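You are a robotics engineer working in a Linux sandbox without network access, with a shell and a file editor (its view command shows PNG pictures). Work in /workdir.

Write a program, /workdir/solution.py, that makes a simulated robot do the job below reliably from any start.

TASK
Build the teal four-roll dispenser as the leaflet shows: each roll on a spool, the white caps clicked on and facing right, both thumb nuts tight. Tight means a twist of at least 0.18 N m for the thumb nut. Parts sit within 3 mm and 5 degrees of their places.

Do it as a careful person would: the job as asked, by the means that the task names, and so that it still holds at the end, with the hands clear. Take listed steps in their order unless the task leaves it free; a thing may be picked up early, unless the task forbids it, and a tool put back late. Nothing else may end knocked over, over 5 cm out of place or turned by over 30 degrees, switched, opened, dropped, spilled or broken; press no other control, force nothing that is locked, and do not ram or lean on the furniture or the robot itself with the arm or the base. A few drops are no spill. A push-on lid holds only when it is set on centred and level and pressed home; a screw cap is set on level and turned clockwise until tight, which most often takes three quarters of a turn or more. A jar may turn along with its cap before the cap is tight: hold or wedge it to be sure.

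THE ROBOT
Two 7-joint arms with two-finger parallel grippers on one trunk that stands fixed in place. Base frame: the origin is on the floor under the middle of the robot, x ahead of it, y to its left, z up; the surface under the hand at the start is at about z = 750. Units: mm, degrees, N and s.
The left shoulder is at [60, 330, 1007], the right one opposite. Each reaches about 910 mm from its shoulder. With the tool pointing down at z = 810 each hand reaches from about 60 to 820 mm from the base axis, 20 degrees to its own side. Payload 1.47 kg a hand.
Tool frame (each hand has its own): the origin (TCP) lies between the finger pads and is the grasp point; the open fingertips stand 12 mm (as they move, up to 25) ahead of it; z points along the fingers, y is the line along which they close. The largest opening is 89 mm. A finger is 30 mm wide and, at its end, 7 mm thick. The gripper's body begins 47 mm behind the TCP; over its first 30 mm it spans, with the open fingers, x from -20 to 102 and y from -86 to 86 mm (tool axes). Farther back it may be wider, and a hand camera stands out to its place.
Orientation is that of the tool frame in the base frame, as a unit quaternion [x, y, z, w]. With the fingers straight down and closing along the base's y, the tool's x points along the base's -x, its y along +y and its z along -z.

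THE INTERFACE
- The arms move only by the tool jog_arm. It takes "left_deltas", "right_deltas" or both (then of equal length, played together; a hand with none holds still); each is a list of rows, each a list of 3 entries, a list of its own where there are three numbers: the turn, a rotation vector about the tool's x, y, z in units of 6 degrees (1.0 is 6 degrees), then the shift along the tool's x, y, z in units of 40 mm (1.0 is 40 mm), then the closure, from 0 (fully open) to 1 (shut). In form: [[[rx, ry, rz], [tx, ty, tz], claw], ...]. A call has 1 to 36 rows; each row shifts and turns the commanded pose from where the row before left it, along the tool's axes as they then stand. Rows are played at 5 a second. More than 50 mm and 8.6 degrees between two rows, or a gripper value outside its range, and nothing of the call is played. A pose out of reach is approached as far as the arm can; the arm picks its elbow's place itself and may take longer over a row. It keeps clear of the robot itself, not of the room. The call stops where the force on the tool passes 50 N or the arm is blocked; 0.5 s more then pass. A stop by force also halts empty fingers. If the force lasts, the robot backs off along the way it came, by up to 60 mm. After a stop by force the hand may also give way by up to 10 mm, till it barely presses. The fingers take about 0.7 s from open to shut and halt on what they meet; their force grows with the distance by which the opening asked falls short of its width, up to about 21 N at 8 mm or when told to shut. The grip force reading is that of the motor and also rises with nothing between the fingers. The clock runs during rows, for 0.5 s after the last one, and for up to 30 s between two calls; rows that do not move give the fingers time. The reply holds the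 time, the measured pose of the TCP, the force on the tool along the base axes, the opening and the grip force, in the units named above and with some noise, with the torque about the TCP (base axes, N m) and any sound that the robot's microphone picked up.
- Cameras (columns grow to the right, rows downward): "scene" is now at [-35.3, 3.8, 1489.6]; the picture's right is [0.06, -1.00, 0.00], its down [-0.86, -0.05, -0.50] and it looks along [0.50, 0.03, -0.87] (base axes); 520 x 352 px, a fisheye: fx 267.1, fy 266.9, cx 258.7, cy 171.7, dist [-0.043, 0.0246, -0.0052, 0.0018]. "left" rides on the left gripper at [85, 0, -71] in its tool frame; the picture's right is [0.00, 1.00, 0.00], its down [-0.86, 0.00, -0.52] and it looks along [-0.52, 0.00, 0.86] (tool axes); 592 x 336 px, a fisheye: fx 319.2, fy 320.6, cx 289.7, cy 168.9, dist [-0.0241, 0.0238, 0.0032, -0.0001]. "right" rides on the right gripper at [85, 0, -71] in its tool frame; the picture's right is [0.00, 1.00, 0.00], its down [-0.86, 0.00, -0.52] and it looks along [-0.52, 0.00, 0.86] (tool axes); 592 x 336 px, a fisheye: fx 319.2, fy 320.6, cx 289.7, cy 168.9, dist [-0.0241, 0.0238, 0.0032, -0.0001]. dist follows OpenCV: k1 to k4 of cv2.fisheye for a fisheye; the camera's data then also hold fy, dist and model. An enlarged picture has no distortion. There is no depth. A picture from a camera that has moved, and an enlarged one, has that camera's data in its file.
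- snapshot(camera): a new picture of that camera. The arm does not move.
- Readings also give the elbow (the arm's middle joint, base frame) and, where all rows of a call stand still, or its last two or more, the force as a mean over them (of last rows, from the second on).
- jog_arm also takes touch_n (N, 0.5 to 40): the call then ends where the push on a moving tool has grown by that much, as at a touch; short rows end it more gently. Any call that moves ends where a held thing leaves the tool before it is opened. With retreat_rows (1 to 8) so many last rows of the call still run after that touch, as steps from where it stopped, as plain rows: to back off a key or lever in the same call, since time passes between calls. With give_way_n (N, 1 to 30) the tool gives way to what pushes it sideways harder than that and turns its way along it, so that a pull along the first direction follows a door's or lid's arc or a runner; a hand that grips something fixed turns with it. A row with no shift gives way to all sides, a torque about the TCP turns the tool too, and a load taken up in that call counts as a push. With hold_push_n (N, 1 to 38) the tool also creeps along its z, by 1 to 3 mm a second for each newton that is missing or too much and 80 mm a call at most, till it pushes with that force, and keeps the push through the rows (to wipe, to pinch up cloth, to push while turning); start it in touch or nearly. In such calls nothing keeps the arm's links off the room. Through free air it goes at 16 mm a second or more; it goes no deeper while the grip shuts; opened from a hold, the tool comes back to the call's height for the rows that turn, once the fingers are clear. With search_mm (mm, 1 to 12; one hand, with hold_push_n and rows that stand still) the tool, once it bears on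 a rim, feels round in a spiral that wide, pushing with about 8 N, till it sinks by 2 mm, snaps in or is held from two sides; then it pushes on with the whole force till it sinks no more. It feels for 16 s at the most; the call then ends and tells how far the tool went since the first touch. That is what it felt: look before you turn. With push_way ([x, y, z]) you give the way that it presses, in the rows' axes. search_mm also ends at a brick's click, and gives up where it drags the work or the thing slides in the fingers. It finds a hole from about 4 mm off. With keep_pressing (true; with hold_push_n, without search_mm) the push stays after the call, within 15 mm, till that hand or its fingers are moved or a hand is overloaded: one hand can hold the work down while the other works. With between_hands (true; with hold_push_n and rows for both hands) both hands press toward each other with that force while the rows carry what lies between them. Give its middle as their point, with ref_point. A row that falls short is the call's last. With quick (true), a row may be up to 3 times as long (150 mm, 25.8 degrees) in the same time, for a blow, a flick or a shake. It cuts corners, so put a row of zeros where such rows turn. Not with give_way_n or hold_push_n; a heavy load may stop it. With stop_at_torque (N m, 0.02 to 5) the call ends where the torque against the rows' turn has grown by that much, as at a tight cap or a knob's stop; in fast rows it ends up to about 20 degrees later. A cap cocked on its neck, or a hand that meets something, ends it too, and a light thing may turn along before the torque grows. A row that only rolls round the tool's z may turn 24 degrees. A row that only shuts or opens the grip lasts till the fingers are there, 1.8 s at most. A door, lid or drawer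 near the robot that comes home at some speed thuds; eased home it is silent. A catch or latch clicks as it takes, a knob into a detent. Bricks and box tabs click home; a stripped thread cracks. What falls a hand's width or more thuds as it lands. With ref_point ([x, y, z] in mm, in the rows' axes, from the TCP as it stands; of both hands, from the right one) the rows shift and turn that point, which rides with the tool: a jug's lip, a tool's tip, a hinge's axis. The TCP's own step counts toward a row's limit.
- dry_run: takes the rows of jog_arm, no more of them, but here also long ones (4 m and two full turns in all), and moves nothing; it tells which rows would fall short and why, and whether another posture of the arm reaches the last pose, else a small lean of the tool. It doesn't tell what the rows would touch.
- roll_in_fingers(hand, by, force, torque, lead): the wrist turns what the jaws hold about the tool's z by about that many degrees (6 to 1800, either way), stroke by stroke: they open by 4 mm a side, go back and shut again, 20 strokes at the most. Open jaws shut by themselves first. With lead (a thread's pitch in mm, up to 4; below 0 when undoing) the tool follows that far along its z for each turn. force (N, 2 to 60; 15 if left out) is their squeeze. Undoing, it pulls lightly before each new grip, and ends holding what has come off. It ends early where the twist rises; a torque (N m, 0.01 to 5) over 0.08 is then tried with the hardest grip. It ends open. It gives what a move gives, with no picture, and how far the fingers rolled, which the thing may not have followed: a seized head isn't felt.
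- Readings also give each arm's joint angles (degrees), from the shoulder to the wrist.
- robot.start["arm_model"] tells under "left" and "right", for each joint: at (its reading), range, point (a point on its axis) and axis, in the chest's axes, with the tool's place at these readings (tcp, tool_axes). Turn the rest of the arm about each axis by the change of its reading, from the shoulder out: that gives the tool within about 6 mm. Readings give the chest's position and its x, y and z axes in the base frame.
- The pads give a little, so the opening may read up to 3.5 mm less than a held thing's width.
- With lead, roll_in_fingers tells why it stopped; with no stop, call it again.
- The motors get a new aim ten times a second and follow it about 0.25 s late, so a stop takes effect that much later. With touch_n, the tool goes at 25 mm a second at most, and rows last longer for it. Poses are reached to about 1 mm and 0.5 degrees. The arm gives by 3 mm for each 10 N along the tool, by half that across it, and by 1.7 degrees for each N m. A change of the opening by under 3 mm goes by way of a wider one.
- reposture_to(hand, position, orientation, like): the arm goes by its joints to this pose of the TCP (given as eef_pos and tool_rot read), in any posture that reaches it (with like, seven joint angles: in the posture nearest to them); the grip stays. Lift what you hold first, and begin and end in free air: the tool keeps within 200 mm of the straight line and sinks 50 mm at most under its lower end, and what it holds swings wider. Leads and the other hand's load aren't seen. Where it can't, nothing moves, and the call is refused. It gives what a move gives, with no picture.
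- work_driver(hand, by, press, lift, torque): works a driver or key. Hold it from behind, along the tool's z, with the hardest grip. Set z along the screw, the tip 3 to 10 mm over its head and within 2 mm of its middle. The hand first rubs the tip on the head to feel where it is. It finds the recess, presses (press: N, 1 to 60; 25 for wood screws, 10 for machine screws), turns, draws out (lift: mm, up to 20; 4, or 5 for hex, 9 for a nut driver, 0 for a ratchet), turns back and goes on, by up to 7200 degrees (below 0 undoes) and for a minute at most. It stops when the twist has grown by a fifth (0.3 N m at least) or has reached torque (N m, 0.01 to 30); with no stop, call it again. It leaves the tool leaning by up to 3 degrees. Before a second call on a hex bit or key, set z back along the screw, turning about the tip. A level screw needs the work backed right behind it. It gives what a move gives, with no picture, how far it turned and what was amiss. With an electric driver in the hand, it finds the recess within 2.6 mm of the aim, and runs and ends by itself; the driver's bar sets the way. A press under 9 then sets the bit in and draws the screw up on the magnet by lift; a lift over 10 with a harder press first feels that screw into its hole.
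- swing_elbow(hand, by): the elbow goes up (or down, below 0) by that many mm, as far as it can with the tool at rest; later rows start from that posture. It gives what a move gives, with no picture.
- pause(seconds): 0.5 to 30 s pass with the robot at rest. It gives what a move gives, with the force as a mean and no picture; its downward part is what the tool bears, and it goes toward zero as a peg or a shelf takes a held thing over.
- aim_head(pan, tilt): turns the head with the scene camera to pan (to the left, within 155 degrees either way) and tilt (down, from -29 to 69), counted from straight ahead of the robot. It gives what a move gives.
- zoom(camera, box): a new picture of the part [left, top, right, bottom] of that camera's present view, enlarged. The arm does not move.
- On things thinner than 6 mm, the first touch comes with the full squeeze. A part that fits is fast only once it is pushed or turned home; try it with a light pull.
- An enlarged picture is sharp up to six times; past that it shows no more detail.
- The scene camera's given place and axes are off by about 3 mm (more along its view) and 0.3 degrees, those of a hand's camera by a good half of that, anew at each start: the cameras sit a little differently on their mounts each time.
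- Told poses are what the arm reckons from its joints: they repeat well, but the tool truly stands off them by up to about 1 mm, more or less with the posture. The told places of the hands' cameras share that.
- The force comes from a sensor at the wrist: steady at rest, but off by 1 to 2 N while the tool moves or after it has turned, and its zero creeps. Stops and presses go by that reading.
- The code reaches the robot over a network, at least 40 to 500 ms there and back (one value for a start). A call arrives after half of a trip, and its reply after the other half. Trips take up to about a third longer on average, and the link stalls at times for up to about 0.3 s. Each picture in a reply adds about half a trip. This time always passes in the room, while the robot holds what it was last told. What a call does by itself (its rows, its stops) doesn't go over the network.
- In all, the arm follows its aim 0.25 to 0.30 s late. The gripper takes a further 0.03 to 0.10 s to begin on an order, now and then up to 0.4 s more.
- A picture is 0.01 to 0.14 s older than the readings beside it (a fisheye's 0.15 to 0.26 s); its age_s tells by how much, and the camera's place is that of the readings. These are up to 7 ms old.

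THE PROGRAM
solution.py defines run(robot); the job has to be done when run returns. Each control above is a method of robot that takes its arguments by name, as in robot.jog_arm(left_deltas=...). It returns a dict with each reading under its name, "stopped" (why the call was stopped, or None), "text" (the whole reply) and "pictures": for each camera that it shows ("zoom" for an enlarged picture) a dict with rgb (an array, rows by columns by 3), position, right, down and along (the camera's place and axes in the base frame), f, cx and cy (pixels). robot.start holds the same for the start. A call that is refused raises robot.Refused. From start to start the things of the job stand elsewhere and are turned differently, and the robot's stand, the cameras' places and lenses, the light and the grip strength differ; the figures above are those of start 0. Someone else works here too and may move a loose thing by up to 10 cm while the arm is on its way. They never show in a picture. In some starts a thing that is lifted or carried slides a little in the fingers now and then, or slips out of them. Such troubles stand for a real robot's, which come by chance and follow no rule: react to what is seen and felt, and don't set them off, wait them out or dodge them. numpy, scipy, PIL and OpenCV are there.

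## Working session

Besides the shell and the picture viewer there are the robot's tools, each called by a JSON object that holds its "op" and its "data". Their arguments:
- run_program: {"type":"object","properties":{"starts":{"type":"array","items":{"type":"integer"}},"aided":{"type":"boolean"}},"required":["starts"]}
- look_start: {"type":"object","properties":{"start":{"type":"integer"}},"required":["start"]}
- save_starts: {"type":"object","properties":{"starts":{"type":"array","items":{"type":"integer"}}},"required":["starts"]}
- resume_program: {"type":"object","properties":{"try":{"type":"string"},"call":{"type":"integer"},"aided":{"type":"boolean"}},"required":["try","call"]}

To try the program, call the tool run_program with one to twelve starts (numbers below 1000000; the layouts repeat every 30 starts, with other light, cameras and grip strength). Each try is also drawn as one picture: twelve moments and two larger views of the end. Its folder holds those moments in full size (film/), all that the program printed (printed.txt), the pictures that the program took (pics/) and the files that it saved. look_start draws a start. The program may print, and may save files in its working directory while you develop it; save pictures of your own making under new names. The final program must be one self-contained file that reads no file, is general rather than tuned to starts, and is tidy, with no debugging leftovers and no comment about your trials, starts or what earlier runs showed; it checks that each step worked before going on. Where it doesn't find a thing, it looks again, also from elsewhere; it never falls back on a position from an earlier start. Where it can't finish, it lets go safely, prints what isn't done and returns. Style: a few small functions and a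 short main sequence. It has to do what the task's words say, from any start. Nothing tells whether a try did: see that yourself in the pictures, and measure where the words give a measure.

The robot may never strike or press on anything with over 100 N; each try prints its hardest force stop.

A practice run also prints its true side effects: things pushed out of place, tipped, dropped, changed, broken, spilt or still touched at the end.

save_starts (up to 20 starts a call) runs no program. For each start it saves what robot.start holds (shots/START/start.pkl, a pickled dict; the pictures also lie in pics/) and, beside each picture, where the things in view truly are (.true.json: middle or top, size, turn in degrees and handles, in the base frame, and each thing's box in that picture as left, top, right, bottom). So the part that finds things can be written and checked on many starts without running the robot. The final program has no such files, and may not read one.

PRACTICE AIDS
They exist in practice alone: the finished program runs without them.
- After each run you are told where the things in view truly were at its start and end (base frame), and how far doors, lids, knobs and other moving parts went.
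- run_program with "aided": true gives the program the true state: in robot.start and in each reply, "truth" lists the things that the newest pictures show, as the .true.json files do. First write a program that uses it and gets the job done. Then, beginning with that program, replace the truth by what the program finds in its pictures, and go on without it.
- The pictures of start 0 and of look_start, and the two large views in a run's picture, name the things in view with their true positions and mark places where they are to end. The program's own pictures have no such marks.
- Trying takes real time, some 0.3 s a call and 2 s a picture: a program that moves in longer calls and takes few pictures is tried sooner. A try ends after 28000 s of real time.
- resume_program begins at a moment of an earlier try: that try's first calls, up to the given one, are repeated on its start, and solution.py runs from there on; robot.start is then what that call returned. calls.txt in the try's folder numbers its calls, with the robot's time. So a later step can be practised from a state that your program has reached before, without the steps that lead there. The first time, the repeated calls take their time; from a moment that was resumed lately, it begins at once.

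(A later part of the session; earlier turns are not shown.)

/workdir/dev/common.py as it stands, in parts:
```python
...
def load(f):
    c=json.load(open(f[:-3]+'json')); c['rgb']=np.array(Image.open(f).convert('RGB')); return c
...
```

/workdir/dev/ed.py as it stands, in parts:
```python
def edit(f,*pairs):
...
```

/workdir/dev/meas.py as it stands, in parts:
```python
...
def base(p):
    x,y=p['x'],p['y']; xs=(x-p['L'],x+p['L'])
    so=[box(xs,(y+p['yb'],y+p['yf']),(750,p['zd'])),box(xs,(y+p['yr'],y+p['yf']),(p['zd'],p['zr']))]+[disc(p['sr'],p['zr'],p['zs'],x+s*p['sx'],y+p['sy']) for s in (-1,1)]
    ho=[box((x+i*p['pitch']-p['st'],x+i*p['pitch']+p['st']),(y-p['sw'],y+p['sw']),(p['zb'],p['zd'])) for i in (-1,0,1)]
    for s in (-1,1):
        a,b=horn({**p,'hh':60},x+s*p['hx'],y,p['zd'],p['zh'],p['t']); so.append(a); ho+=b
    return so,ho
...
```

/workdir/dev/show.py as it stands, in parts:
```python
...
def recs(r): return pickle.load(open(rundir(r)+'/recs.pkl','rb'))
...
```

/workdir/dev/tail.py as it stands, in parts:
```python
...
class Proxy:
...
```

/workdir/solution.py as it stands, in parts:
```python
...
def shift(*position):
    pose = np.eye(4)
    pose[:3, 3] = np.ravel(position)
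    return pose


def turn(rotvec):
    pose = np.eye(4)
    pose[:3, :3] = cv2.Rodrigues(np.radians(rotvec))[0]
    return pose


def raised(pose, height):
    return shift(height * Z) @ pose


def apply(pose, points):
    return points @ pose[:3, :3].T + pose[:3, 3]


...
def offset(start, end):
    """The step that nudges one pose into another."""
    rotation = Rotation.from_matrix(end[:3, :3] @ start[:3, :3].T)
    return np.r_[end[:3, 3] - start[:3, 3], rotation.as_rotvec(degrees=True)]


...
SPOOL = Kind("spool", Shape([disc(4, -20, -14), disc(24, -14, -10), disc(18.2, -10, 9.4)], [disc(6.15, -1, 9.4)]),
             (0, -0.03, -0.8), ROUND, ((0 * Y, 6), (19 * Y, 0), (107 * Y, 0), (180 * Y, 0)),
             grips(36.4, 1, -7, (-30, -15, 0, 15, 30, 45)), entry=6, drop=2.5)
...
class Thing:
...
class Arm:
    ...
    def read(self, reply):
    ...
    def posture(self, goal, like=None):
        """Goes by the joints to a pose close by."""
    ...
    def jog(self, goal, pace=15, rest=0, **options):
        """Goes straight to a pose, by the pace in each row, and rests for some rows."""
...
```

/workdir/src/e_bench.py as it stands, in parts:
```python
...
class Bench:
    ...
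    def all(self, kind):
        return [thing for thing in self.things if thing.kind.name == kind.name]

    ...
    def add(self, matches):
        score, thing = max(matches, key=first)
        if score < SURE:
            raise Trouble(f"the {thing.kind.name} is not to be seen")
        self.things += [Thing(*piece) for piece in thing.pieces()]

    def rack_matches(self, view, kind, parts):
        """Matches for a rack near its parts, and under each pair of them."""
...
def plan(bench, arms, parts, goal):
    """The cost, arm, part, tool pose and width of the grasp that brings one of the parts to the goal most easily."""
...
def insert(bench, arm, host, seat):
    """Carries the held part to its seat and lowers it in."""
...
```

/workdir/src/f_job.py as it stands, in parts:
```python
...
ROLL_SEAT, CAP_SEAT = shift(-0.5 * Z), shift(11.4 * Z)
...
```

```bash
cd /workdir && cat src/e_bench.py src/f_job.py
```

```text
# ---------------------------------------------------------------- the workbench

class Bench:
    """The arms, and what is known of the things on the table."""

    def __init__(self, robot):
        self.robot = robot
        self.arms = [Arm(robot, side) for side in ("left", "right")]
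        self.things, self.missing = [], []
        self.base = self.rack = self.far_side = None
        self.correction = np.eye(4)

    def all(self, kind):
        return [thing for thing in self.things if thing.kind.name == kind.name]

    def besides(self, *things):
        return [thing for thing in self.things if thing not in things]

    def cloud(self, *without):
        return np.vstack([0 * Z] + [thing.cloud() for thing in self.besides(*without)])

    def park(self):
        for arm in self.arms:
            arm.park(self.cloud())

    def overview(self, share=0.56):
        self.park()
        return View(enlarged(self.robot, "scene", share), self.correction)

    def face_base(self):
        """Turns the head till it sees the base, and then toward it. Returns the base as seen."""
        for pan in (-8, 35, -50):
            self.robot.aim_head(pan=pan, tilt=52)
            view = self.overview(0.75)
            score, base = view.find(Thing(BASE), (), apply(view.pose, Z * (TABLE - view.eye[2]) / view.pose[2, 2]), 400)
            if score > SURE:
                x, y, z = unit(apply(base.pose, 70 * Y) - view.eye)
                self.robot.aim_head(pan=float(np.degrees(np.arctan2(y, x))), tilt=float(2 - np.degrees(np.arcsin(z))))
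                return base
        raise Trouble("the base is not to be seen")

    def find_base(self):
        """Measures the base with a hand's camera, and sets the head's camera right by that."""
        arm, self.base = self.arms[0], self.face_base()
        self.things.append(self.base)
        arm.travel(shift(self.base.place + 250 * Z + 80 * Y) @ turn(90 * Z) @ turn(180 * X), self.cloud())
        self.update(self.base, arm.look().find(self.base, [arm.fingers()], self.base.place, 30))
        view = self.overview()
        seen = view.fit(view.find(self.base, (), self.base.place, 30)[1], (), (20, 20, 10, 0.1, 0.1, 20))
        self.correction = view.correction(seen, self.base)

    def add(self, matches):
        score, thing = max(matches, key=first)
        if score < SURE:
            raise Trouble(f"the {thing.kind.name} is not to be seen")
        self.things += [Thing(*piece) for piece in thing.pieces()]

    def rack_matches(self, view, kind, parts):
        """Matches for a rack near its parts, and under each pair of them."""
        places = [part.place for part in parts]
        yield view.find(Thing(kind), self.things, np.mean(places, axis=0), 100)
        for (a, b), hole in itertools.product(itertools.combinations(places, 2), RACK_HOLES[:3]):
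            pose = shift(*a[:2], TABLE) @ turn(np.degrees(np.arctan2(*(b - a)[1::-1])) * Z) @ shift(-hole * X)
            rack = view.fit(Thing(kind, pose), self.things, LEVEL)
            yield view.score(rack, self.things), rack

    def take_stock(self):
        self.park()
        for arm in self.arms:
            arm.calibrate()
        self.find_base()
        place = self.base.place
        self.add([self.overview(0.75).find(Thing(LEAFLET), self.things, place, 400)])
        view = self.overview()
        self.add([view.find(RACKED_SUPPORTS, self.things, place, 400)])
        self.missing = [Thing(kind) for kind in (*ROLLS, PLATE, NUT, NUT, *[CAP] * 4, *[SPOOL] * 4)]
        self.seek(view, place, 420)
        for kind, part in ((SPOOL_RACK, SPOOL), (CAP_RACK, CAP), (PLATE_STAND, PLATE)):
            self.add(self.rack_matches(view, kind, self.all(part)))
        self.rack = self.all(SPOOL_RACK)[0]
        self.far_side = self.cloud(*self.all(LEAFLET))[:, 0].max()

    def seek(self, view, place, radius):
        for thing in list(self.missing):
            expected = view.fit(thing, self.things, LOOSE)
            score, match = max((view.score(expected, self.things), expected), view.find(thing, self.things, place, radius), key=first)
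            if score > SURE:
                thing.pose = match.pose
                self.missing.remove(thing)
                self.things.append(thing)

    def survey(self):
        """Checks that each part is where it was last seen, and seeks those that are not."""
        view = self.overview()
        for thing in [thing for thing in self.things if thing.kind.grips]:
            others = self.besides(thing)
            if view.score(view.fit(thing, others, (1, 1, 1, 1, 1, 1)), others) < SURE:
                self.things.remove(thing)
                self.missing.append(thing)
        self.seek(view, self.base.place, 420)

    def update(self, thing, *matches):
        score, match = max(matches, key=first)
        if score < SURE:
            raise Trouble(f"the {thing.kind.name} is not where it was expected")
        thing.pose = match.pose


# ---------------------------------------------------------------- picking and placing

SLACK = 12  # how much wider than a part the fingers open


def spun(pose, kind):
    return pose @ np.array([turn(angle * Z) for angle in kind.spins])


def efforts(bench, arm, poses, opening, cloud, most_lean):
    """How awkward each tool pose is (infinite if it won't do), and the joint angles for it."""
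    joints, leans, poses = arm.solve(poses)
    boxes = gripper_boxes(opening, None)
    costs = leans + norm((joints - USUAL[arm.side])[:, [2, 4]], axis=1) / 30
    costs[(leans > most_lean) | (abs(joints[:, 6]) > 160)] = np.inf
    for k in np.flatnonzero(np.isfinite(costs)):
        extremes, gaps = apply(poses[k], corners(boxes)), clearances(boxes, poses[k], cloud)
        free = gaps.min() > 1 and extremes[:, 2].min() > TABLE + 1 and extremes[:, 0].min() > TRUNK
        costs[k] += (20 / gaps).sum() + max(extremes[:, 0].max() - bench.far_side, 0) / 10 if free else np.inf
    return costs, joints


def plan(bench, arms, parts, goal):
    """The cost, arm, part, tool pose and width of the grasp that brings one of the parts to the goal most easily."""
    options = [(np.inf, None, None, None, None)]
    for arm, part in itertools.product(arms, parts):
        cloud = bench.cloud(part)
        for grip in part.kind.grips:
            grasps = spun(part.pose, part.kind) @ grip.pose
            picking, start = efforts(bench, arm, grasps, grip.width + SLACK, cloud, 6)
            placing, end = efforts(bench, arm, spun(goal, part.kind) @ grip.pose, grip.width + SLACK, cloud, 0.5)
            moving = norm(start - arm.joints, axis=1) + norm(start - end[:, None], axis=2)
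            costs = (picking + placing[:, None] + moving / 100).min(0) + grip.cost + 3 * (arm.side == "right")
            options.append((costs.min(), arm, part, grasps[costs.argmin()], grip.width))
    return min(options, key=first)


def easiest(bench, arm, poses, opening, cloud):
    """The index of the tool pose that is easiest to go to."""
    costs, joints = efforts(bench, arm, poses, opening, cloud, 1)
    if costs.min() == np.inf:
        raise Trouble("the hand has no room")
    return (costs + norm(joints - arm.joints, axis=1) / 100).argmin()


def seated(part, goal):
    steps = abs(np.array([offset(pose, part.pose) for pose in spun(raised(goal, part.kind.proud / 2), part.kind)]))
    return (steps < (2.5, 2.5, 2.5 + part.kind.proud / 2, 9, 9, 9)).all(1).any() and norm(part.pose[:3, 2] - goal[:3, 2]) < 0.08


def approach(bench, parts, goal):
    """Picks one of the parts and looks at it from above its grasp. Returns arm, part, tool pose and width."""
    arms, seen_from = bench.arms, np.eye(4)
    for _ in range(5):
        cost, arm, part, grasp, width = plan(bench, arms, parts, goal)
        if cost == np.inf:
            break
        if near(seen_from, grasp, 12, 35):
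            return arm, part, grasp, width
        arms, parts, seen_from = [arm], [part], grasp
        arm.grip(width + SLACK)
        arm.travel(raised(grasp, 55), bench.cloud())
        view, others = arm.look(), [*bench.besides(part), arm.fingers()]
        bench.update(part, view.track(part, others, LOOSE), view.find(part, others, part.place, 25))
    raise Trouble("there is no way to grip it")


def lift(bench, arm, part, grasp, width):
    arm.posture(raised(grasp, 30))
    arm.jog(arm.solve(grasp[None], arm.joints[None])[2][0], pace=4, touch_n=8)
    if not near(arm.pose, grasp, 3, 8):
        raise Trouble("the fingers met something on their way down")
    arm.grip(0)
    if abs(arm.width - width) > 4:
        raise Trouble("the fingers did not close on it")
    arm.held = part.at(inv(arm.pose) @ part.pose)
    bench.things.remove(part)
    bench.missing.append(part)
    arm.rise(25)


def line_up(bench, arm, host, seat):
    """Looks at the held part and its seat together. Returns the tool pose that seats it."""
    view, fingers, held = arm.look(), arm.fingers(), arm.held.at(arm.pose @ arm.held.pose)
    bench.update(held, view.track(held, [*bench.things, fingers], HELD, arm.pose[:3, [2, 0, 1]], range(-24, 25, 4)))
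    arm.held.pose = inv(arm.pose) @ held.pose
    bench.update(host, view.track(host, [*bench.besides(host), held, fingers], LEVEL))
    return host.pose @ seat @ inv(arm.held.pose)


def lower(arm, target):
    """Lowers the held part gently, and feels round for the way in if it bears too early. Tells if it went in."""
    kind = arm.held.kind
    arm.posture(raised(target, kind.entry + 5))
    arm.jog(raised(target, -1), pace=1.5, touch_n=4)
    if arm.pose[2, 3] > target[2, 3] + kind.drop:
        arm.press(8, search_mm=3)
    return arm.pose[2, 3] < target[2, 3] + kind.drop


def insert(bench, arm, host, seat):
    """Carries the held part to its seat and lowers it in."""
    seats, hover = spun(seat, arm.held.kind), max(arm.held.kind.entry + 12, 35)
    seat = seats[easiest(bench, arm, host.pose @ seats @ inv(arm.held.pose), arm.width + SLACK - 2, bench.cloud())]
    arm.travel(raised(host.pose @ seat @ inv(arm.held.pose), hover), bench.cloud())
    for _ in range(5):
        target = line_up(bench, arm, host, seat)
        if near(arm.pose, raised(target, hover), 5, 4):
            if lower(arm, target):
                return
            arm.rise(15)
        arm.posture(raised(target, hover))
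    raise Trouble("it does not go in")


def release(arm):
    arm.held = None
    arm.grip(arm.width + SLACK - 2)
    arm.rise(50)


def inspect(bench, arm, part, host, seat):
    view = arm.look()
    for thing, spread in ((host, LEVEL), (part, LOOSE)):
        bench.update(thing, view.track(thing, [*bench.besides(thing), arm.fingers()], spread))
    if not seated(part, host.pose @ seat):
        raise Trouble("it does not sit right")


def mount(bench, parts, host, seat):
    """Sees to it that one of the parts sits in a seat of the host. Returns it, and the arm that hovers over it."""
    goal = host.pose @ seat
    parts = [part for part in parts if norm(part.place - goal[:3, 3]) < 30] or parts
    arm, part, grasp, width = approach(bench, parts, goal)
    if not seated(part, goal):
        lift(bench, arm, part, grasp, width)
        insert(bench, arm, host, seat)
        release(arm)
        part.pose = host.pose @ seat
        bench.missing.remove(part)
        bench.things.append(part)
        inspect(bench, arm, part, host, seat)
    return part, arm


# ---------------------------------------------------------------- the job

SLOTS = [shift(x, 0, 37) for x in (43, 0, -43)]
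RAIL = shift(0, 100, 57)
STUDS = [shift(x, 100, 69) for x in (70, -70)]
BAYS = [shift(x, 0, 56.5) @ turn(-90 * Y) for x in (64.5, 21.5, -21.5, -64.5)]
SOCKETS = [shift(x, 0, 26) for x in RACK_HOLES]
ROLL_SEAT, CAP_SEAT = shift(-0.5 * Z), shift(11.4 * Z)


def reach(bench, arm, part, pose, opening):
    """Brings the hand down to a pose in the frame of a round part."""
    poses = spun(upright(part.pose), part.kind) @ pose
    pose = poses[easiest(bench, arm, poses, opening, bench.cloud(part))]
    arm.grip(opening)
    arm.travel(raised(pose, 30), bench.cloud())
    arm.jog(pose, pace=4, touch_n=8)


def upright(pose):
    return shift(pose[:3, 3])


def tighten(bench, arm, nut):
    reach(bench, arm, nut, NUT.grips[0].pose, NUT.grips[0].width + SLACK)
    for _ in range(5):
        reply = arm.read(bench.robot.roll_in_fingers(hand=arm.side, by=1200, lead=1, torque=0.22))
        arm.aim = arm.pose
        if "rose to the torque" in reply["text"]:
            return arm.rise(50)
    raise Trouble("the nut does not get tight")


def click(bench, arm, cap):
    reach(bench, arm, cap, shift(0, 0, 5 + fingertip(14)) @ turn(180 * X), 14)
    arm.press(20)
    arm.rise(50)


def install(bench, kind, seat):
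    part, arm = mount(bench, bench.all(kind), bench.base, seat)
    if kind is NUT:
        tighten(bench, arm, part)
        part.pose = bench.base.pose @ seat
        inspect(bench, arm, part, bench.base, seat)
    bench.things.remove(part)
    bench.base.fittings.append(part.at(seat))


def rack_spool(bench, spool):
    gaps = [[norm(other.place - apply(bench.rack.pose, socket[:3, 3])) for other in (spool, *bench.all(SPOOL))] for socket in SOCKETS]
    if min(map(first, gaps)) > 6:
        free = [(gap[0], socket) for gap, socket in zip(gaps, SOCKETS) if min(gap) > 6]
        mount(bench, [spool], bench.rack, min(free, key=first)[1])


def make_reel(bench, roll_kind, reel_kind, bay):
    for spool in bench.all(SPOOL):
        rack_spool(bench, spool)
    options = []
    for spool in bench.all(SPOOL):
        options.append((plan(bench, bench.arms, [Thing(reel_kind, spool.pose @ ROLL_SEAT)], bench.base.pose @ bay)[0], spool))
    spool = min(options, key=first)[1]
    roll, _ = mount(bench, bench.all(roll_kind), spool, ROLL_SEAT)
    bench.survey()
    cap, arm = mount(bench, bench.all(CAP), spool, CAP_SEAT)
    click(bench, arm, cap)
    inspect(bench, arm, cap, spool, CAP_SEAT)
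    reel = Thing(reel_kind, spool.pose @ ROLL_SEAT, [Thing(SPOOL, inv(ROLL_SEAT)), Thing(CAP, inv(ROLL_SEAT) @ CAP_SEAT)])
    bench.things = bench.besides(spool, roll, cap) + [reel]


def let_go(bench):
    for arm in bench.arms:
        if arm.pose[2, 3] < TABLE + 150:
            release(arm)


def attempt(bench, step, *arguments):
    for _ in range(TRIES):
        try:
            bench.survey()
            return step(bench, *arguments)
        except (Trouble, bench.robot.Refused) as trouble:
            print(f"{arguments[0].name}: {trouble}")
            let_go(bench)
    raise Trouble("gave up")

TRIES = 2

def run(robot):
    bench = Bench(robot)
    steps = [(install, SUPPORT, slot) for slot in SLOTS] + [(install, PLATE, RAIL)] + [(install, NUT, stud) for stud in STUDS]
    for roll, reel, bay in zip(ROLLS, REELS, BAYS):
        steps += [(make_reel, roll, reel, bay), (install, reel, bay)]
    bench.take_stock()
    for step in steps:
        attempt(bench, *step)
    bench.park()
```

```bash
cd /workdir && cat dev/b.sh dev/tail.py dev/show.py dev/replay.py dev/ed.py dev/sv.py dev/common.py
```

```text
cd /workdir; cat src/*.py dev/tail.py > solution.py

# ======== development log
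import pickle, time, sys, traceback
np.set_printoptions(precision=1,suppress=True,linewidth=200)
class D: truth=[]; n=0; z=-1; t=0; recs=[]; bench=None
class Proxy:
    def __init__(s,r): s.r=r; s.start=r.start; s.Refused=r.Refused
    def __getattr__(s,name):
        def call(**k):
            try: r=getattr(s.r,name)(**k)
            except s.Refused as e: D.n+=1; log('REFUSED',name,k,e); raise
            D.n+=1; D.t=r.get('time',D.t)
            if name=='zoom': D.z+=1; D.truth=r.get('truth') or []
            L=[l.split(';')[0][:100] for l in r['text'].split('\n') if not l.startswith(('left_','right_','time','chest','head','hardest','stops so','truth')) and 'joints allow' not in l and l.strip()]
            side=k.get('hand') or ('left' if 'left_deltas' in k else 'right')
            o={a:b for a,b in k.items() if a in('touch_n','hold_push_n','search_mm','by','torque','stop_at_torque','give_way_n')}
            if name=='reposture_to' and norm(np.subtract(r[side+'_eef_pos'],k['position']))>3: L.append('SHORT of %s'%np.array(k['position']))
            if name=='reposture_to' and abs(np.subtract(r[side+'_joint angles'],k['like'])).max()>20: L.append('POSTURE %s %s'%(r[side+'_joint angles'],np.array(k['like'])))
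            if name not in('zoom','snapshot','aim_head') and (L or o): log('  ',name[:4],*['%s=%s'%x for x in o.items()],np.array(r[side+'_eef_pos']),'F',np.array(r[side+'_force']),'w',r[side+'_grip_width'],*[l.replace('stopped in row','row').replace(' (left hand)','').replace(' (right hand)','') for l in L])
            return r
        return call
def log(*a): print('c%d z%d'%(D.n,D.z),*a)
def pack(t): return (t.kind.name,t.pose.copy(),[pack(f) for f in t.fittings])
def err(t):
    N={'support':'reel support','spool':'tape spool','cap':'spool cap'}; k=t.kind
    T=D.truth['things'] if isinstance(D.truth,dict) else D.truth
    T=[x for x in T if x['name']==N.get(k.name,k.name.replace(' reel',' roll').replace(' roll',' tape roll'))]
    if not T: return ''
    c=apply(t.pose,(k.shape.edges[:,0].min(0)+k.shape.edges[:,0].max(0))/2); x=min(T,key=lambda x:norm(c-x['centre']))
    return 'ERR %s t%s'%(c-x['centre'],x['tilt'])
def tilt(p): return np.degrees(np.arccos(np.clip(p[2,2],-1,1)))
def wrap(owner,name):
    def deco(f):
        old=globals()[name] if owner is None else getattr(owner,name)
        new=lambda *a,**k: f(old,*a,**k)
        globals().__setitem__(name,new) if owner is None else setattr(owner,name,new)
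    return deco
@wrap(View,'__init__')
def _(old,s,p,c): old(s,p,c); s.z=D.z; s.corr=c
for nm in ('track','find'):
    @wrap(View,nm)
    def _(old,s,t,o,*a,nm=nm):
        r=old(s,t,o,*a); D.recs.append((s.z,s.corr,nm,pack(t),[pack(x) for x in o],a,r[0],pack(r[1]))); return r
@wrap(Bench,'update')
def _(old,s,t,*m):
    b=max(m,key=first)[1]; log('  see',t.kind.name,'/'.join('%.2f'%x[0] for x in m),b.place,'t%.1f'%tilt(b.pose),'moved',offset(t.pose,b.pose)[:3],err(b)); return old(s,t,*m)
@wrap(Bench,'seek')
def _(old,s,*a):
    M=list(s.missing); old(s,*a)
    if M and len(M)<12: log('SEEK',*['%s %s t%.0f %s'%(t.kind.name,t.place,tilt(t.pose),'MISSING' if t in s.missing else err(t)) for t in M])
@wrap(Arm,'calibrate')
def _(old,s): old(s); log('cal',offset(np.eye(4),s.correction))
@wrap(None,'plan')
def _(old,b,*a,**k):
    r=old(b,*a,**k)
    log('  plan %.1f'%r[0],*([r[1].side,r[2].kind.name,r[3][:3,3],'z',r[3][:3,2],'cam',r[3][:3,0]] if r[0]<np.inf else [])); return r
@wrap(None,'line_up')
def _(old,b,arm,*a): r=old(b,arm,*a); log('  target',r[:3,3]); return r
@wrap(None,'attempt')
def _(old,b,step,*a):
    D.bench=b; log('STEP',step.__name__,a[0].name,'t=%.0f cpu=%.0f'%(D.t,time.process_time()))
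    pickle.dump(dict(things=[pack(t) for t in b.things],missing=[pack(t) for t in b.missing],b={k:v for k,v in vars(b).items() if k in('head','far_side','correction')},arms=[x.correction for x in b.arms],step=D.step),open('state%d.pkl'%D.n,'wb')); D.step+=1
    return old(b,step,*a)
D.step=0
@wrap(None,'run')
def _(old,robot):
    try: old(Proxy(robot))
    except Exception: traceback.print_exc(-2,file=sys.stdout)
    pickle.dump(D.recs,open('recs.pkl','wb')); log('END t=%.0f cpu=%.0f'%(D.t,time.process_time()))
from common import *
import os
KINDS={k.name:k for k in [v for v in list(globals().values()) if isinstance(v,Kind)]+ROLLS+REELS}
def unpack(p): return Thing(KINDS[p[0]],p[1],[unpack(f) for f in p[2]])
def rundir(r): return sorted(glob.glob(f'/workdir/runs/*{r}'))[-1]
def zoom(r,z): return load(sorted(glob.glob(rundir(r)+'/pics/*zoom.png'),key=lambda f:int(os.path.basename(f).split('_')[0]))[z])
def recs(r): return pickle.load(open(rundir(r)+'/recs.pkl','rb'))
if __name__=='__main__':
    ims=[]
    for a in sys.argv[1:]:
        if 'start' in a: r=a; R=recs(r); continue
        z=int(a.strip('r')); p=zoom(r,z); q=[x for x in R if x[0]==z]
        if not q or 'r' in a: ims.append(p['rgb']); continue
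        T=[unpack(x[7]) for x in q]; ims.append(overlay(p['rgb'],View(p,q[0][1]),T+[unpack(o) for o in q[0][4] if o[0]=='finger']))
    n=min(len(ims),3) if len(ims)!=4 else 2; sheet(ims,n,min(1500,n*620))
from show import *
r=sys.argv[1]; zs=list(map(int,sys.argv[2:])); V={}
for x in recs(r):
    if x[0] not in zs: continue
    if x[0] not in V: V={x[0]:View(zoom(r,x[0]),x[1])}
    t0=time.time(); sc,t=getattr(V[x[0]],x[2])(unpack(x[3]),[unpack(o) for o in x[4]],*x[5]); f=lambda p:'%s t%.1f'%(p[:3,3].round(1),np.degrees(np.arccos(p[2,2])))
    print(x[0],x[2],t.kind.name,'old %.2f'%x[6],f(x[7][1]),'new %.2f'%sc,f(t.pose),'%.1fs'%(time.time()-t0))
def edit(f,*pairs):
    f='/workdir/'+f; s=open(f).read()
    for a,b in zip(pairs[::2],pairs[1::2]):
        if isinstance(a,tuple):
            i=s.index(a[0]); j=s.index(a[1],i+1) if a[1] else len(s); s=s[:i]+b+s[j:]
        else:
            assert s.count(a)==1,(s.count(a),a); s=s.replace(a,b)
    open(f,'w').write(s)
from common import *
N={'support':'reel support','spool':'tape spool','cap':'spool cap'}
ims=[]
def say(sc,t):
    kind=t.kind
    T=[x for x in truth(s) if x['name']==N.get(kind.name,kind.name.replace(' roll',' tape roll'))]
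    c=apply(t.pose,(kind.shape.cloud.min(0)+kind.shape.cloud.max(0))/2)
    if T:
        x=min(T,key=lambda x:norm(c-x['centre'])); e='%.0f/%.0f'%(norm(c-x['centre']),np.degrees(np.arccos(t.pose[2,2]))-x['tilt'])
    else: e='(%.0f,%.0f)'%tuple(t.pose[:2,3]-(things[0].pose[:2,3] if things else 0))
    if T: E.append(norm(c-x['centre']))
    bad=0 and kind is not NUT or sc<.55 or T and (norm(c-x['centre'])>9 or t.pose[2,2]<.8)
    if bad: out.append('%s %.2f %s'%(kind.name[:3],sc,e))
    return t
for s in map(int,sys.argv[1:]):
    t0=time.time(); W,K,H=(View(p,np.eye(4)) for p in survey_pics(s)); things=[]; out=[]; E=[]
    for kind in (BASE,LEAFLET): things.append(say(*W.find(Thing(kind),things,np.array([550,-50,TABLE]),400)))
    b=K.fit(K.fit(things[0],(),LEVEL),(),(20,20,10,.1,.1,20)); things[0]=H.find(b,(),things[0].place,30)[1]; c=things[0].place+15*Z
    K=View(survey_pics(s)[1],inv(K.pose)@things[0].pose@inv(b.pose)@K.pose)
    g=Thing(replace(SUPPORT,rests=((0*Y,0),)),fittings=[Thing(SUPPORT,shift(x,0,0)) for x in (-42,42)]+[Thing(SUPPORT_RACK,shift(0,0,-35))])
    things+=[Thing(*p) for p in say(*K.find(g,things,c,400)).pieces()]
    for k in (*ROLLS,PLATE,NUT,NUT,*[CAP]*4,*[SPOOL]*4): things.append(say(*K.find(Thing(k),things,c,420)))
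    for k,p in ((SPOOL_RACK,SPOOL),(CAP_RACK,CAP),(PLATE_STAND,PLATE)):
        m=np.mean([t.place for t in things if t.kind is p],0)
        G=[K.fit(Thing(k,shift(*a[:2],TABLE)@turn(np.degrees(np.arctan2(*(b-a)[1::-1]))*Z)@shift(-h*X)),things,LEVEL) for a,b in itertools.combinations([t.place for t in things if t.kind is p],2) for h in RACK_HOLES[:3]]
        things.append(say(*max([K.find(Thing(k),things,m,100)]+[(K.score(g,things),g) for g in G],key=first)))
    print(s,'%.0fs'%(time.time()-t0),np.round(E).astype(int),' | '.join(out)); ims+=[overlay(survey_pics(s)[2]['rgb'],H,things)]
sheet(ims,min(3,len(ims)) if len(ims)!=4 else 2)
import sys,json,glob,time,pickle
sys.path.insert(0,'/workdir/dev')
exec(compile(''.join(open(f).read() for f in sorted(glob.glob('/workdir/src/*.py'))),'/workdir/solution.py','exec'))
from PIL import Image
from truths import truth
np.set_printoptions(precision=2,suppress=True,linewidth=170)
def load(f):
    c=json.load(open(f[:-3]+'json')); c['rgb']=np.array(Image.open(f).convert('RGB')); return c
STARTS=(0,2,8,9,12,14,17,20,22,25,28,29)
def survey_pics(s): return [load(f) for f in sorted(glob.glob(f'/workdir/runs/011_start{s}/pics/*zoom.png'))]
def overlay(rgb,view,things,others=(),scale=2,col=(255,0,0)):
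    im=cv2.resize(rgb,None,fx=scale,fy=scale,interpolation=cv2.INTER_CUBIC)
    for t in things:
        for u in view.pixels(t.outline(view.eye,[o for o in (*things,*others) if o is not t])[0]):
            if abs(u).max()<3000: cv2.circle(im,tuple(((u+.5)*scale*16-8).astype(int).tolist()),12,col,-1,cv2.LINE_AA,4)
    return im
def sheet(ims,cols,width=1900,out='/workdir/pics/m.png'):
    s=width//cols; ims=[cv2.resize(i,(s,s),interpolation=cv2.INTER_AREA) for i in ims]; ims+=[ims[0]*0]*(-len(ims)%cols)
    Image.fromarray(np.vstack([np.hstack(ims[i:i+cols]) for i in range(0,len(ims),cols)])).save(out)
```

```bash
cd /workdir && cat runs/024_start0/printed.txt | cut -c1-200 | tail -20; ls runs/024_start0/pics; python dev/show.py 024_start0 6; python - <<'E'
import sys; sys.path.insert(0,'dev')
from show import *
for x in recs('024_start0'):
    if x[0]==6: print(x[2],x[3][0],'%.2f'%x[6],x[7][1][:3,3].round(0), x[5][1])
E
```

```text
c9 z0 cal [ 0.5  0.8  1.3 -0.  -0.   0. ]
c12 z1 cal [ 2.2 -0.2 -4.2  0.  -0.   0. ]
c20 z3   see base 0.82 [ 536.8 -108.   749.7] t0.0 moved [-9.8 -4.9 -0.4] 
Traceback (most recent call last):
  File "solution.py", line 729, in take_stock
    self.add(self.rack_matches(view, kind, self.all(part)))
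    ~~~~~~~~^^^^^^^^^^^^^^^^^^^^^^^^^^^^^^^^^^^^^^^^^^^^^^^
  File "solution.py", line 705, in add
    raise Trouble(f"the {thing.kind.name} is not to be seen")
<run_path>.Trouble: the plate stand is not to be seen
c26 z6 END t=41 cpu=28
000_left.json
000_left.png
000_right.json
000_right.png
000_scene.json
000_scene.png
011_zoom.json
011_zoom.png
014_zoom.json
014_zoom.png
017_zoom.json
017_zoom.png
025_zoom.json
025_zoom.png
030_zoom.json
030_zoom.png
031_zoom.json
031_zoom.png
032_zoom.json
032_zoom.png
find support 0.53 [ 723. -120.  785.] 30
find support 0.53 [ 723. -120.  785.] 400
find orange roll 0.75 [711. -32. 759.] 30
find orange roll 0.75 [711. -32. 759.] 420
find green roll 0.87 [298. 154. 759.] 30
find green roll 0.87 [298. 154. 759.] 420
find cream roll 0.78 [820. 113. 760.] 30
find cream roll 0.78 [820. 113. 760.] 420
find blue roll 0.73 [798. -37. 759.] 30
find blue roll 0.73 [798. -37. 759.] 420
find tear plate 0.79 [535.  60. 764.] 30
find tear plate 0.79 [535.  60. 764.] 420
find thumb nut 0.83 [ 409. -131.  760.] 30
find thumb nut 0.83 [ 409. -131.  760.] 420
find thumb nut 0.79 [385.   3. 760.] 30
find thumb nut 0.79 [385.   3. 760.] 420
find cap 0.88 [ 298. -161.  767.] 30
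find cap 0.88 [ 298. -161.  767.] 420
find cap 0.78 [325. -97. 767.] 30
find cap 0.78 [325. -97. 767.] 420
find cap 0.75 [325. -27. 767.] 30
find cap 0.75 [325. -27. 767.] 420
find cap 0.74 [324.  43. 767.] 30
find cap 0.74 [324.  43. 767.] 420
find spool 0.67 [642. 134. 776.] 30
find spool 0.67 [642. 134. 776.] 420
find spool 0.67 [571. 134. 776.] 30
find spool 0.67 [571. 134. 776.] 420
find spool 0.60 [431. 133. 776.] 30
find spool 0.60 [431. 133. 776.] 420
find spool 0.61 [497. 167. 771.] 30
find spool 0.61 [497. 167. 771.] 420
find spool rack 0.46 [535. 134. 750.] 30
find spool rack 0.46 [535. 134. 750.] 100
find cap rack 0.43 [315. -66. 750.] 30
find cap rack 0.43 [315. -66. 750.] 100
find plate stand 0.26 [536.  55. 750.] 30
find plate stand 0.26 [536.  55. 750.] 100
```

View /workdir/pics/m.png

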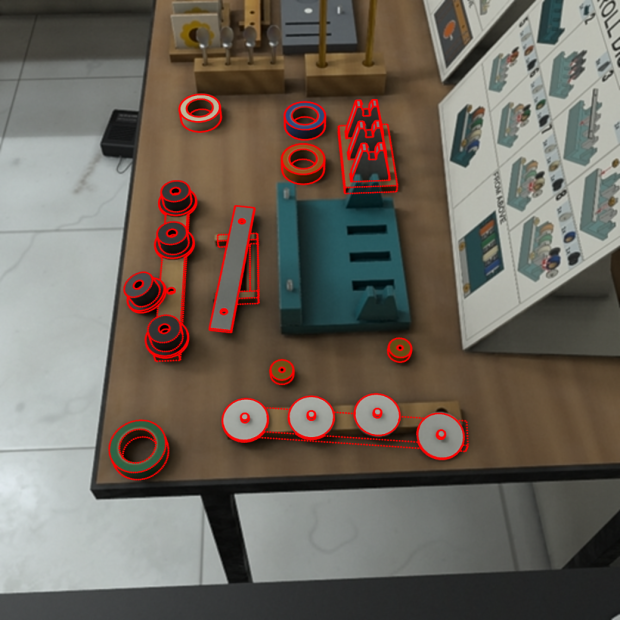

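```bash
cd /workdir && python - <<'E'
import sys; sys.path.insert(0,'dev')
from ed import edit
edit('src/e_bench.py',"            self.add(self.rack_matches(view, kind, self.all(part)))","            self.things.append(max(self.rack_matches(view, kind, self.all(part)), key=first)[1])")
edit('src/f_job.py',("    options = []\n","    roll, _ ="),'''    options = []
    for spool in bench.all(SPOOL):
        bench.things.remove(spool)
        options.append((plan(bench, bench.arms, [Thing(reel_kind, spool.pose @ ROLL_SEAT)], bench.base.pose @ bay)[0], spool))
        bench.things.append(spool)
    spool = min(options, key=first)[1]
''')
E
sh dev/b.sh; sed -i 's/ + \[(install, NUT, stud) for stud in STUDS\]//' solution.py
```

```text
(no output)
```

{"op": "run_program", "data": {"starts": [0], "aided": true}}

```text
start 0: the program ran to its end; ended at 367 s after 219 calls; force stops 0; side effects: none; picture: runs/025_start0/film.png
truly, at the start (base frame, mm): reel support middle [762.0, -122.0, 785.0], turned 180.0 degrees; reel support middle [720.0, -122.0, 785.0], turned 180.0 degrees; reel support middle [678.0, -122.0, 785.0], turned 180.0 degrees; tape spool middle [640.0, 133.0, 771.0], turned 180.0 degrees; orange tape roll middle [708.0, -33.0, 759.0], turned 180.0 degrees; tape spool middle [570.0, 133.0, 771.0], turned -180.0 degrees; green tape roll middle [298.0, 154.0, 759.0], turned -84.0 degrees; tape spool middle [497.0, 165.0, 765.0], turned 69.0 degrees; cream tape roll middle [817.0, 111.0, 759.0], turned -124.0 degrees; tape spool middle [430.0, 133.0, 771.0], turned -180.0 degrees; blue tape roll middle [794.0, -39.0, 759.0], turned -103.0 degrees; tear plate middle [533.0, 59.0, 764.0], turned 172.0 degrees; spool cap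 middle [323.0, 43.0, 765.0], turned -180.0 degrees; spool cap middle [323.0, -27.0, 765.0], turned 180.0 degrees; spool cap middle [323.0, -97.0, 765.0], turned 180.0 degrees; spool cap middle [299.0, -162.0, 761.0], turned -174.0 degrees
truly, at the end (base frame, mm): reel support middle [490.0, -109.0, 787.0], turned -179.0 degrees; reel support middle [575.0, -107.0, 787.0], turned -179.0 degrees; reel support middle [532.0, -108.0, 787.0], turned -179.0 degrees; tape spool middle [640.0, 132.0, 771.0], turned -179.0 degrees; orange tape roll middle [640.0, 131.0, 775.0], turned 159.0 degrees; tape spool middle [570.0, 133.0, 771.0], turned -180.0 degrees; green tape roll middle [298.0, 154.0, 759.0], turned -84.0 degrees; tape spool middle [499.0, 132.0, 771.0], turned 60.0 degrees; cream tape roll middle [817.0, 111.0, 759.0], turned -124.0 degrees; tape spool middle [430.0, 133.0, 771.0], turned -180.0 degrees; blue tape roll middle [794.0, -39.0, 759.0], turned -103.0 degrees; tear plate middle [530.0, -8.0, 807.0], turned -179.0 degrees; spool cap middle [323.0, 43.0, 765.0], turned -180.0 degrees; spool cap middle [323.0, -27.0, 765.0], turned 180.0 degrees; spool cap middle [323.0, -97.0, 765.0], turned 180.0 degrees; spool cap middle [286.0, -162.0, 760.0], turned -175.0 degrees
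ee spool rack 0.12 [536.3 132.  750.1] t0.0 moved [ 0.  -0.2  0. ] 
orange roll: the spool rack is not where it was expected
c173 z27   plan 37.7 left orange reel [577.8 136.  791.7] z [-0.7 -0.2 -0.7] cam [ 0.7  0.2 -0.7]
c173 z27   plan 34.0 left orange reel [644.8 140.7 791.6] z [-0.3 -0.6 -0.7] cam [ 0.3  0.6 -0.7]
c173 z27   plan 37.0 left orange reel [437.  129.7 791.6] z [-0.6  0.4 -0.7] cam [ 0.6 -0.4 -0.7]
c173 z27   plan 38.1 left orange reel [507.3 135.7 791.9] z [-0.6 -0.4 -0.7] cam [ 0.6  0.4 -0.7]
c173 z27   plan 18.8 left orange roll [714.6 -31.6 777.3] z [ 0.3 -0.  -1. ] cam [ 1.  -0.1  0.3]
c180 z28   see orange roll 0.91/0.91 [708.9 -34.3 759.7] t0.4 moved [-2.1 -2.9  0.6] ERR [ 0.9 -1.3  0.7] t0
c180 z28   plan 18.3 left orange roll [712.7 -33.8 777.8] z [ 0.2  0.  -1. ] cam [1.  0.1 0.3]
c182 z28    jog_ touch_n=8 [712.4 -33.2 778.6] F [0.  0.2 0.2] w 70.6
c190 z29   see orange roll 0.88 [641.7 132.3 810.8] t0.5 moved [-0.6  0.2  0.1] ERR [ 0.7 -0.7  0.8] t0
c190 z29   see spool 0.58 [640.7 131.9 775.8] t0.1 moved [-0.7 -2.7  0.1] ERR [ 0.7 -1.  -0.5] t0
c190 z29   target [645.5 130.9 794.4]
c192 z29    jog_ touch_n=4 [645.5 131.2 814.1] F [-0.3 -0.2  0.3] w 57.2 row 7: the force on the tool changed by as much as was asked
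c193 z29    jog_ hold_push_n=8 search_mm=3 [644.4 130.3 794.9] F [-0.4  0.6  1.9] w 57.2 the left tool went since the first touch: [-2.0, -0.7, -18.8] row 8: it sank and bears again, or is held from two sides
c197 z30   see spool 0.87 [640.7 131.2 775.9] t0.1 moved [-0.  -0.7  0.1] ERR [ 0.7 -0.8 -0.4] t0
c197 z30   see orange roll 0.95 [640.5 130.2 775.6] t0.3 moved [-0.2 -1.8  0.3] ERR [ 0.5 -0.8  0.6] t0
c201 z31   plan 25.6 left cap [ 295.1 -157.9  789.4] z [ 0.1  0.2 -1. ] cam [ 0.  -1.  -0.2]
c209 z32   see cap 0.81/0.81 [ 299.1 -163.6  762.5] t25.3 moved [ 0.8 -2.4 -4.9] ERR [ 0.8 -1.6  0.2] t26
c209 z32   plan 41.4 left cap [ 287.8 -164.5  781.8] z [ 0.2 -0.1 -1. ] cam [-0.9 -0.4 -0.1]
c213 z33   see cap 0.82/0.82 [ 297.4 -162.5  763.8] t20.0 moved [-1.8  1.2  1.3] ERR [-1.1 -0.4  1.4] t26
c213 z33   plan 25.4 left cap [ 288.3 -164.4  784.2] z [ 0.2 -0.2 -1. ] cam [-0.7 -0.7  0. ]
c215 z33    jog_ touch_n=8 [ 287.6 -164.8  784. ] F [ 0.  -0.1  0.2] w 60.5
orange roll: the hand has no room
Traceback (most recent call last):
  File "solution.py", line 1067, in _
    return old(b,step,*a)
  File "solution.py", line 992, in attempt
    raise Trouble("gave up")
<run_path>.Trouble: gave up
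c219 z33 END t=367 cpu=57
```

```bash
cd /workdir && cut -c1-210 runs/025_start0/printed.txt | head -n -26
```

```text
c9 z0 cal [ 0.5  0.8  1.3 -0.  -0.   0. ]
c12 z1 cal [ 2.2 -0.2 -4.3  0.  -0.   0. ]
c20 z3   see base 0.81 [ 536.9 -108.   749.8] t0.0 moved [-9.7 -4.8 -0.3] 
c26 z6 STEP install support t=39 cpu=27
c27 z7   plan 22.1 right support [ 723.1 -119.8  806.5] z [ 0. -0. -1.] cam [-0.  1. -0.]
c35 z8   see support 0.79/0.79 [ 720.7 -123.3  783.9] t1.1 moved [-2.5 -3.4 -0.7] ERR [ 0.7 -1.3 -1.1] t0
c35 z8   plan 23.1 right support [ 720.7 -122.9  805.8] z [-0. -0. -1.] cam [-0.  1. -0.]
c37 z8    jog_ touch_n=8 [ 720.3 -122.7  806.4] F [-0.2  0.3  0. ] w 25.9
c45 z9   see support 0.83 [ 580.2 -107.5  821.6] t0.9 moved [-0.4  0.3 -0.1] ERR [ 1.2 -1.5 -0.4] t1
c45 z9   see base 0.89 [ 535.8 -108.5  750.3] t0.0 moved [-1.1 -0.6  0.5] 
c45 z9   target [ 578.8 -108.3  810. ]
c47 z9    jog_ touch_n=4 [ 578.8 -108.8  821.2] F [-0.6 -0.6  0.1] w 14.0 row 9: the force on the tool changed by as much as was asked
c48 z9    jog_ hold_push_n=8 search_mm=3 [ 577.6 -109.1  808.8] F [ 0.2 -1.2  0.6] w 14.0 the right tool went since the first touch: [-1.2, -0.6, -12.3] row 8: it sank and bears again, or is held from two sides
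c52 z10   see base 0.88 [ 535.9 -108.4  750.3] t0.1 moved [0.1 0.2 0.1] 
c52 z10   see support 0.77 [ 579.  -108.5  786.3] t0.6 moved [ 0.2  0.  -0.9] ERR [ 1.   0.5 -0.7] t0
c52 z10 STEP install support t=93 cpu=31
c58 z11   plan 20.6 right support [ 681.1 -120.1  806.4] z [ 0. -0. -1.] cam [-0.  1. -0.]
c66 z12   see support 0.76/0.67 [ 679. -123.  784.] t1.2 moved [-2.1 -2.8 -0.5] ERR [ 1. -1. -1.] t0
c66 z12   plan 20.8 right support [ 679.1 -122.6  805.9] z [-0. -0. -1.] cam [-0.  1. -0.]
c68 z12    jog_ touch_n=8 [ 679.3 -122.7  806.6] F [ 0.2 -0.2  0. ] w 25.9
c76 z13   see support 0.81 [ 536.8 -108.5  822.8] t0.3 moved [-0.1  0.5  0.3] ERR [ 0.8 -1.5 -0.2] t1
c76 z13   see base 0.84 [ 535.9 -108.7  750. ] t0.1 moved [ 0.  -0.3 -0.3] 
c76 z13   target [ 536.  -109.   809.6]
c78 z13    jog_ touch_n=4 [ 535.3 -109.4  820.9] F [-0.5 -0.5 -0.2] w 14.0 row 7: the force on the tool changed by as much as was asked
c79 z13    jog_ hold_push_n=8 search_mm=3 [ 534.3 -109.2  809. ] F [-0.2 -0.4  1.6] w 14.0 the right tool went since the first touch: [-1.0, 0.2, -11.8] row 8: it sank and bears again, or is held from two sides
c83 z14   see base 0.85 [ 535.6 -108.6  750. ] t0.1 moved [-0.3  0.1 -0.1] 
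c83 z14   see support 0.79 [ 535.8 -108.8  786.3] t0.4 moved [-0.2 -0.1 -0.7] ERR [ 0.8  0.2 -0.7] t0
c83 z14 STEP install support t=139 cpu=36
c89 z15   plan 22.2 right support [ 765.1 -119.5  806.6] z [ 0. -0. -1.] cam [-0.  1. -0.]
c97 z16   see support 0.67/0.67 [ 762.8 -123.3  783.5] t0.6 moved [-2.3 -3.7 -1.2] ERR [ 0.8 -1.3 -1.5] t0
c97 z16   plan 21.1 right support [ 762.9 -123.1  805.4] z [-0. -0. -1.] cam [-0.  1. -0.]
c98 z16    repo [ 764.2 -122.1  838.7] F [-0.1  0.3  1.9] w 25.9 SHORT of [ 762.9 -123.1  835.4]
c99 z16    jog_ touch_n=8 [ 762.8 -123.6  805.7] F [ 0.1 -0.2 -0.3] w 25.9
c108 z17   see support 0.84 [ 493.5 -107.9  823.9] t3.3 moved [-1.3  0.9  1.4] ERR [ 1.5 -0.9 -0.1] t4
c108 z17   see base 0.82 [ 536.  -108.4  749.7] t0.2 moved [ 0.4  0.1 -0.3] 
c108 z17   target [ 493.2 -109.9  807.5]
c110 z17    jog_ touch_n=4 [ 494.8 -109.3  821.8] F [ 0.1 -0.4  0.1] w 14.0 row 6: the force on the tool changed by as much as was asked
c111 z17    jog_ hold_push_n=8 search_mm=3 [ 491.9 -109.8  807.1] F [ 0.2 -0.3  0.3] w 14.0 the right tool went since the first touch: [-3.1, -0.7, -14.3] row 8: it sank and bears again, or is held from two sid
c115 z18   see base 0.83 [ 535.9 -108.6  749.8] t0.2 moved [-0.1 -0.1  0.2] 
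c115 z18   see support 0.76 [ 493.2 -108.8  786.3] t0.6 moved [ 0.1 -0.3 -0.5] ERR [ 1.2  0.2 -0.7] t0
c115 z18 STEP install tear plate t=189 cpu=40
c121 z19   plan 26.3 left tear plate [534.5  58.9 781.7] z [ 0.  0. -1.] cam [ 1.  -0.1  0. ]
c127 z20   see tear plate 0.74/0.74 [533.9  57.8 764.4] t0.6 moved [-0.8 -1.9  0.5] ERR [ 0.9 -1.2  0.4] t0
c127 z20   plan 23.1 left tear plate [533.7  57.9 782.3] z [ 0. -0. -1.] cam [ 1.  -0.1  0. ]
c129 z20    jog_ touch_n=8 [533.6  57.8 782.4] F [-0.1  0.   0.2] w 36.0
c135 z21   see tear plate 0.60 [535.1 -10.3 839.7] t1.8 moved [-1.5 -0.2 -2.5] ERR [ 0.1 -1.3 -2.3] t1
c135 z21   see base 0.71 [ 536.6 -109.7  749.7] t0.2 moved [ 0.7 -1.1 -0.1] 
c135 z21   target [537.2  -9.6 827.7]
c137 z21    jog_ touch_n=4 [537.2  -9.1 839. ] F [-0.3  0.1 -1.2] w 24.1 row 8: the force on the tool changed by as much as was asked
c138 z21    jog_ hold_push_n=8 search_mm=3 [530.5  -6.2 829.7] F [ 3.1 -2.7  6.2] w 24.1 the left tool went since the first touch: [-6.5, 3.1, -0.5]
c142 z22   see base 0.63 [ 533.7 -109.6  749.4] t0.2 moved [-2.9  0.1 -0.3] 
c142 z22   see tear plate 0.68 [531.2  -8.8 806.8] t0.2 moved [-5.   0.8  0. ] ERR [ 1.2 -0.8 -0.2] t0
c142 z22 STEP make_reel orange roll t=243 cpu=44
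c147 z23   plan 11.7 left spool [494.  168.4 792.8] z [ 0.  -0.2 -1. ] cam [ 1.  0. -0.]
c153 z24   see spool 0.85/0.84 [498.3 165.7 771. ] t17.2 moved [ 4.3  0.4 -4.8] ERR [ 1.3 -0.9  1. ] t18
c153 z24   plan 12.4 left spool [498.3 170.8 787.5] z [-0.  -0.3 -1. ] cam [ 1.   0.2 -0.1]
c155 z24    jog_ touch_n=8 [498.1 171.1 787.5] F [0.  0.3 0.1] w 48.2
c160 z25   see spool 0.76 [500.6 133.  810.7] t1.4 moved [-0.7  0.3 -0.2] ERR [ 1.6 -1.1  0.4] t1
c160 z25   see spool rack 0.86 [536.3 132.2 750.1] t0.0 moved [ 1.  -1.9  0.1] 
c160 z25   target [501.6 131.9 793.3]
c162 z25    jog_ touch_n=4 [501.8 131.8 798.8] F [-0.3  0.5 -0.1] w 35.6 row 7: the force on the tool changed by as much as was asked
c163 z25    jog_ hold_push_n=8 search_mm=3 [500.4 132.7 792.8] F [0.8 0.1 1. ] w 35.3 the left tool went since the first touch: [-2.0, 1.0, -5.9] row 8: it sank and bears again, or is held from two sides
c167 z26   see spool rack 0.12 [536.3 132.  750.1] t0.0 moved [ 0.  -0.2  0. ] 
orange roll: the spool rack is not where it was expected
c173 z27   plan 37.7 left orange reel [577.8 136.  791.7] z [-0.7 -0.2 -0.7] cam [ 0.7  0.2 -0.7]
c173 z27   plan 34.0 left orange reel [644.8 140.7 791.6] z [-0.3 -0.6 -0.7] cam [ 0.3  0.6 -0.7]
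c173 z27   plan 37.0 left orange reel [437.  129.7 791.6] z [-0.6  0.4 -0.7] cam [ 0.6 -0.4 -0.7]
```

```bash
cd /workdir && cat dev/x.sh; ls runs/025_start0; sed -n 43,50p runs/025_start0/calls.txt | cut -c1-300
cat src/*.py dev/tail.py > solution.py; cat >> solution.py <<'E'

def run(robot):
    r=Proxy(robot)
    print(list(robot.start.keys()))
    class S: pass
    st=pickle.load(open('/workdir/shots/0/start.pkl','rb'))
    r.start=st; arm=Arm(r,'right'); arm.read(r.pause(seconds=0.5)); arm.aim=arm.pose; arm.opening=0
    T=shift(578.8,-108.3,810)@turn(90*Z)@turn(180*X)
    print(offset(T,arm.pose))
    for dx,dy in ((0,0),(-0.5,0),(-1,0),(-1.5,0),(-2,0),(0.5,0),(1,0),(-1,.6),(-1,-.6),(0,.6),(0,-.6)):
        t=shift(dx,dy,0)@T
        arm.posture(raised(t,19)); a=offset(T,arm.pose)
        arm.jog(raised(t,5),pace=1.5,touch_n=4)
        print('P',dx,dy,'top',a.round(1),'end',offset(T,arm.pose).round(1),'foot',(apply(arm.pose,53*Z)-apply(T,53*Z)).round(1))
        arm.jog(raised(arm.pose,12))
E
```

```text
cd /workdir; cat src/a_geom.py dev/lib1.py - > solution.py
calls.txt
film
film.png
pics
printed.txt
recs.pkl
solution.py
state115.pkl
state142.pkl
state26.pkl
state52.pkl
state83.pkl
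43 80.4 s reposture_to
44 81.6 s pause
45 81.8 s zoom
46 83.4 s reposture_to
47 85.8 s jog_arm
48 89.2 s jog_arm
49 90.5 s jog_arm
50 92.0 s jog_arm
```

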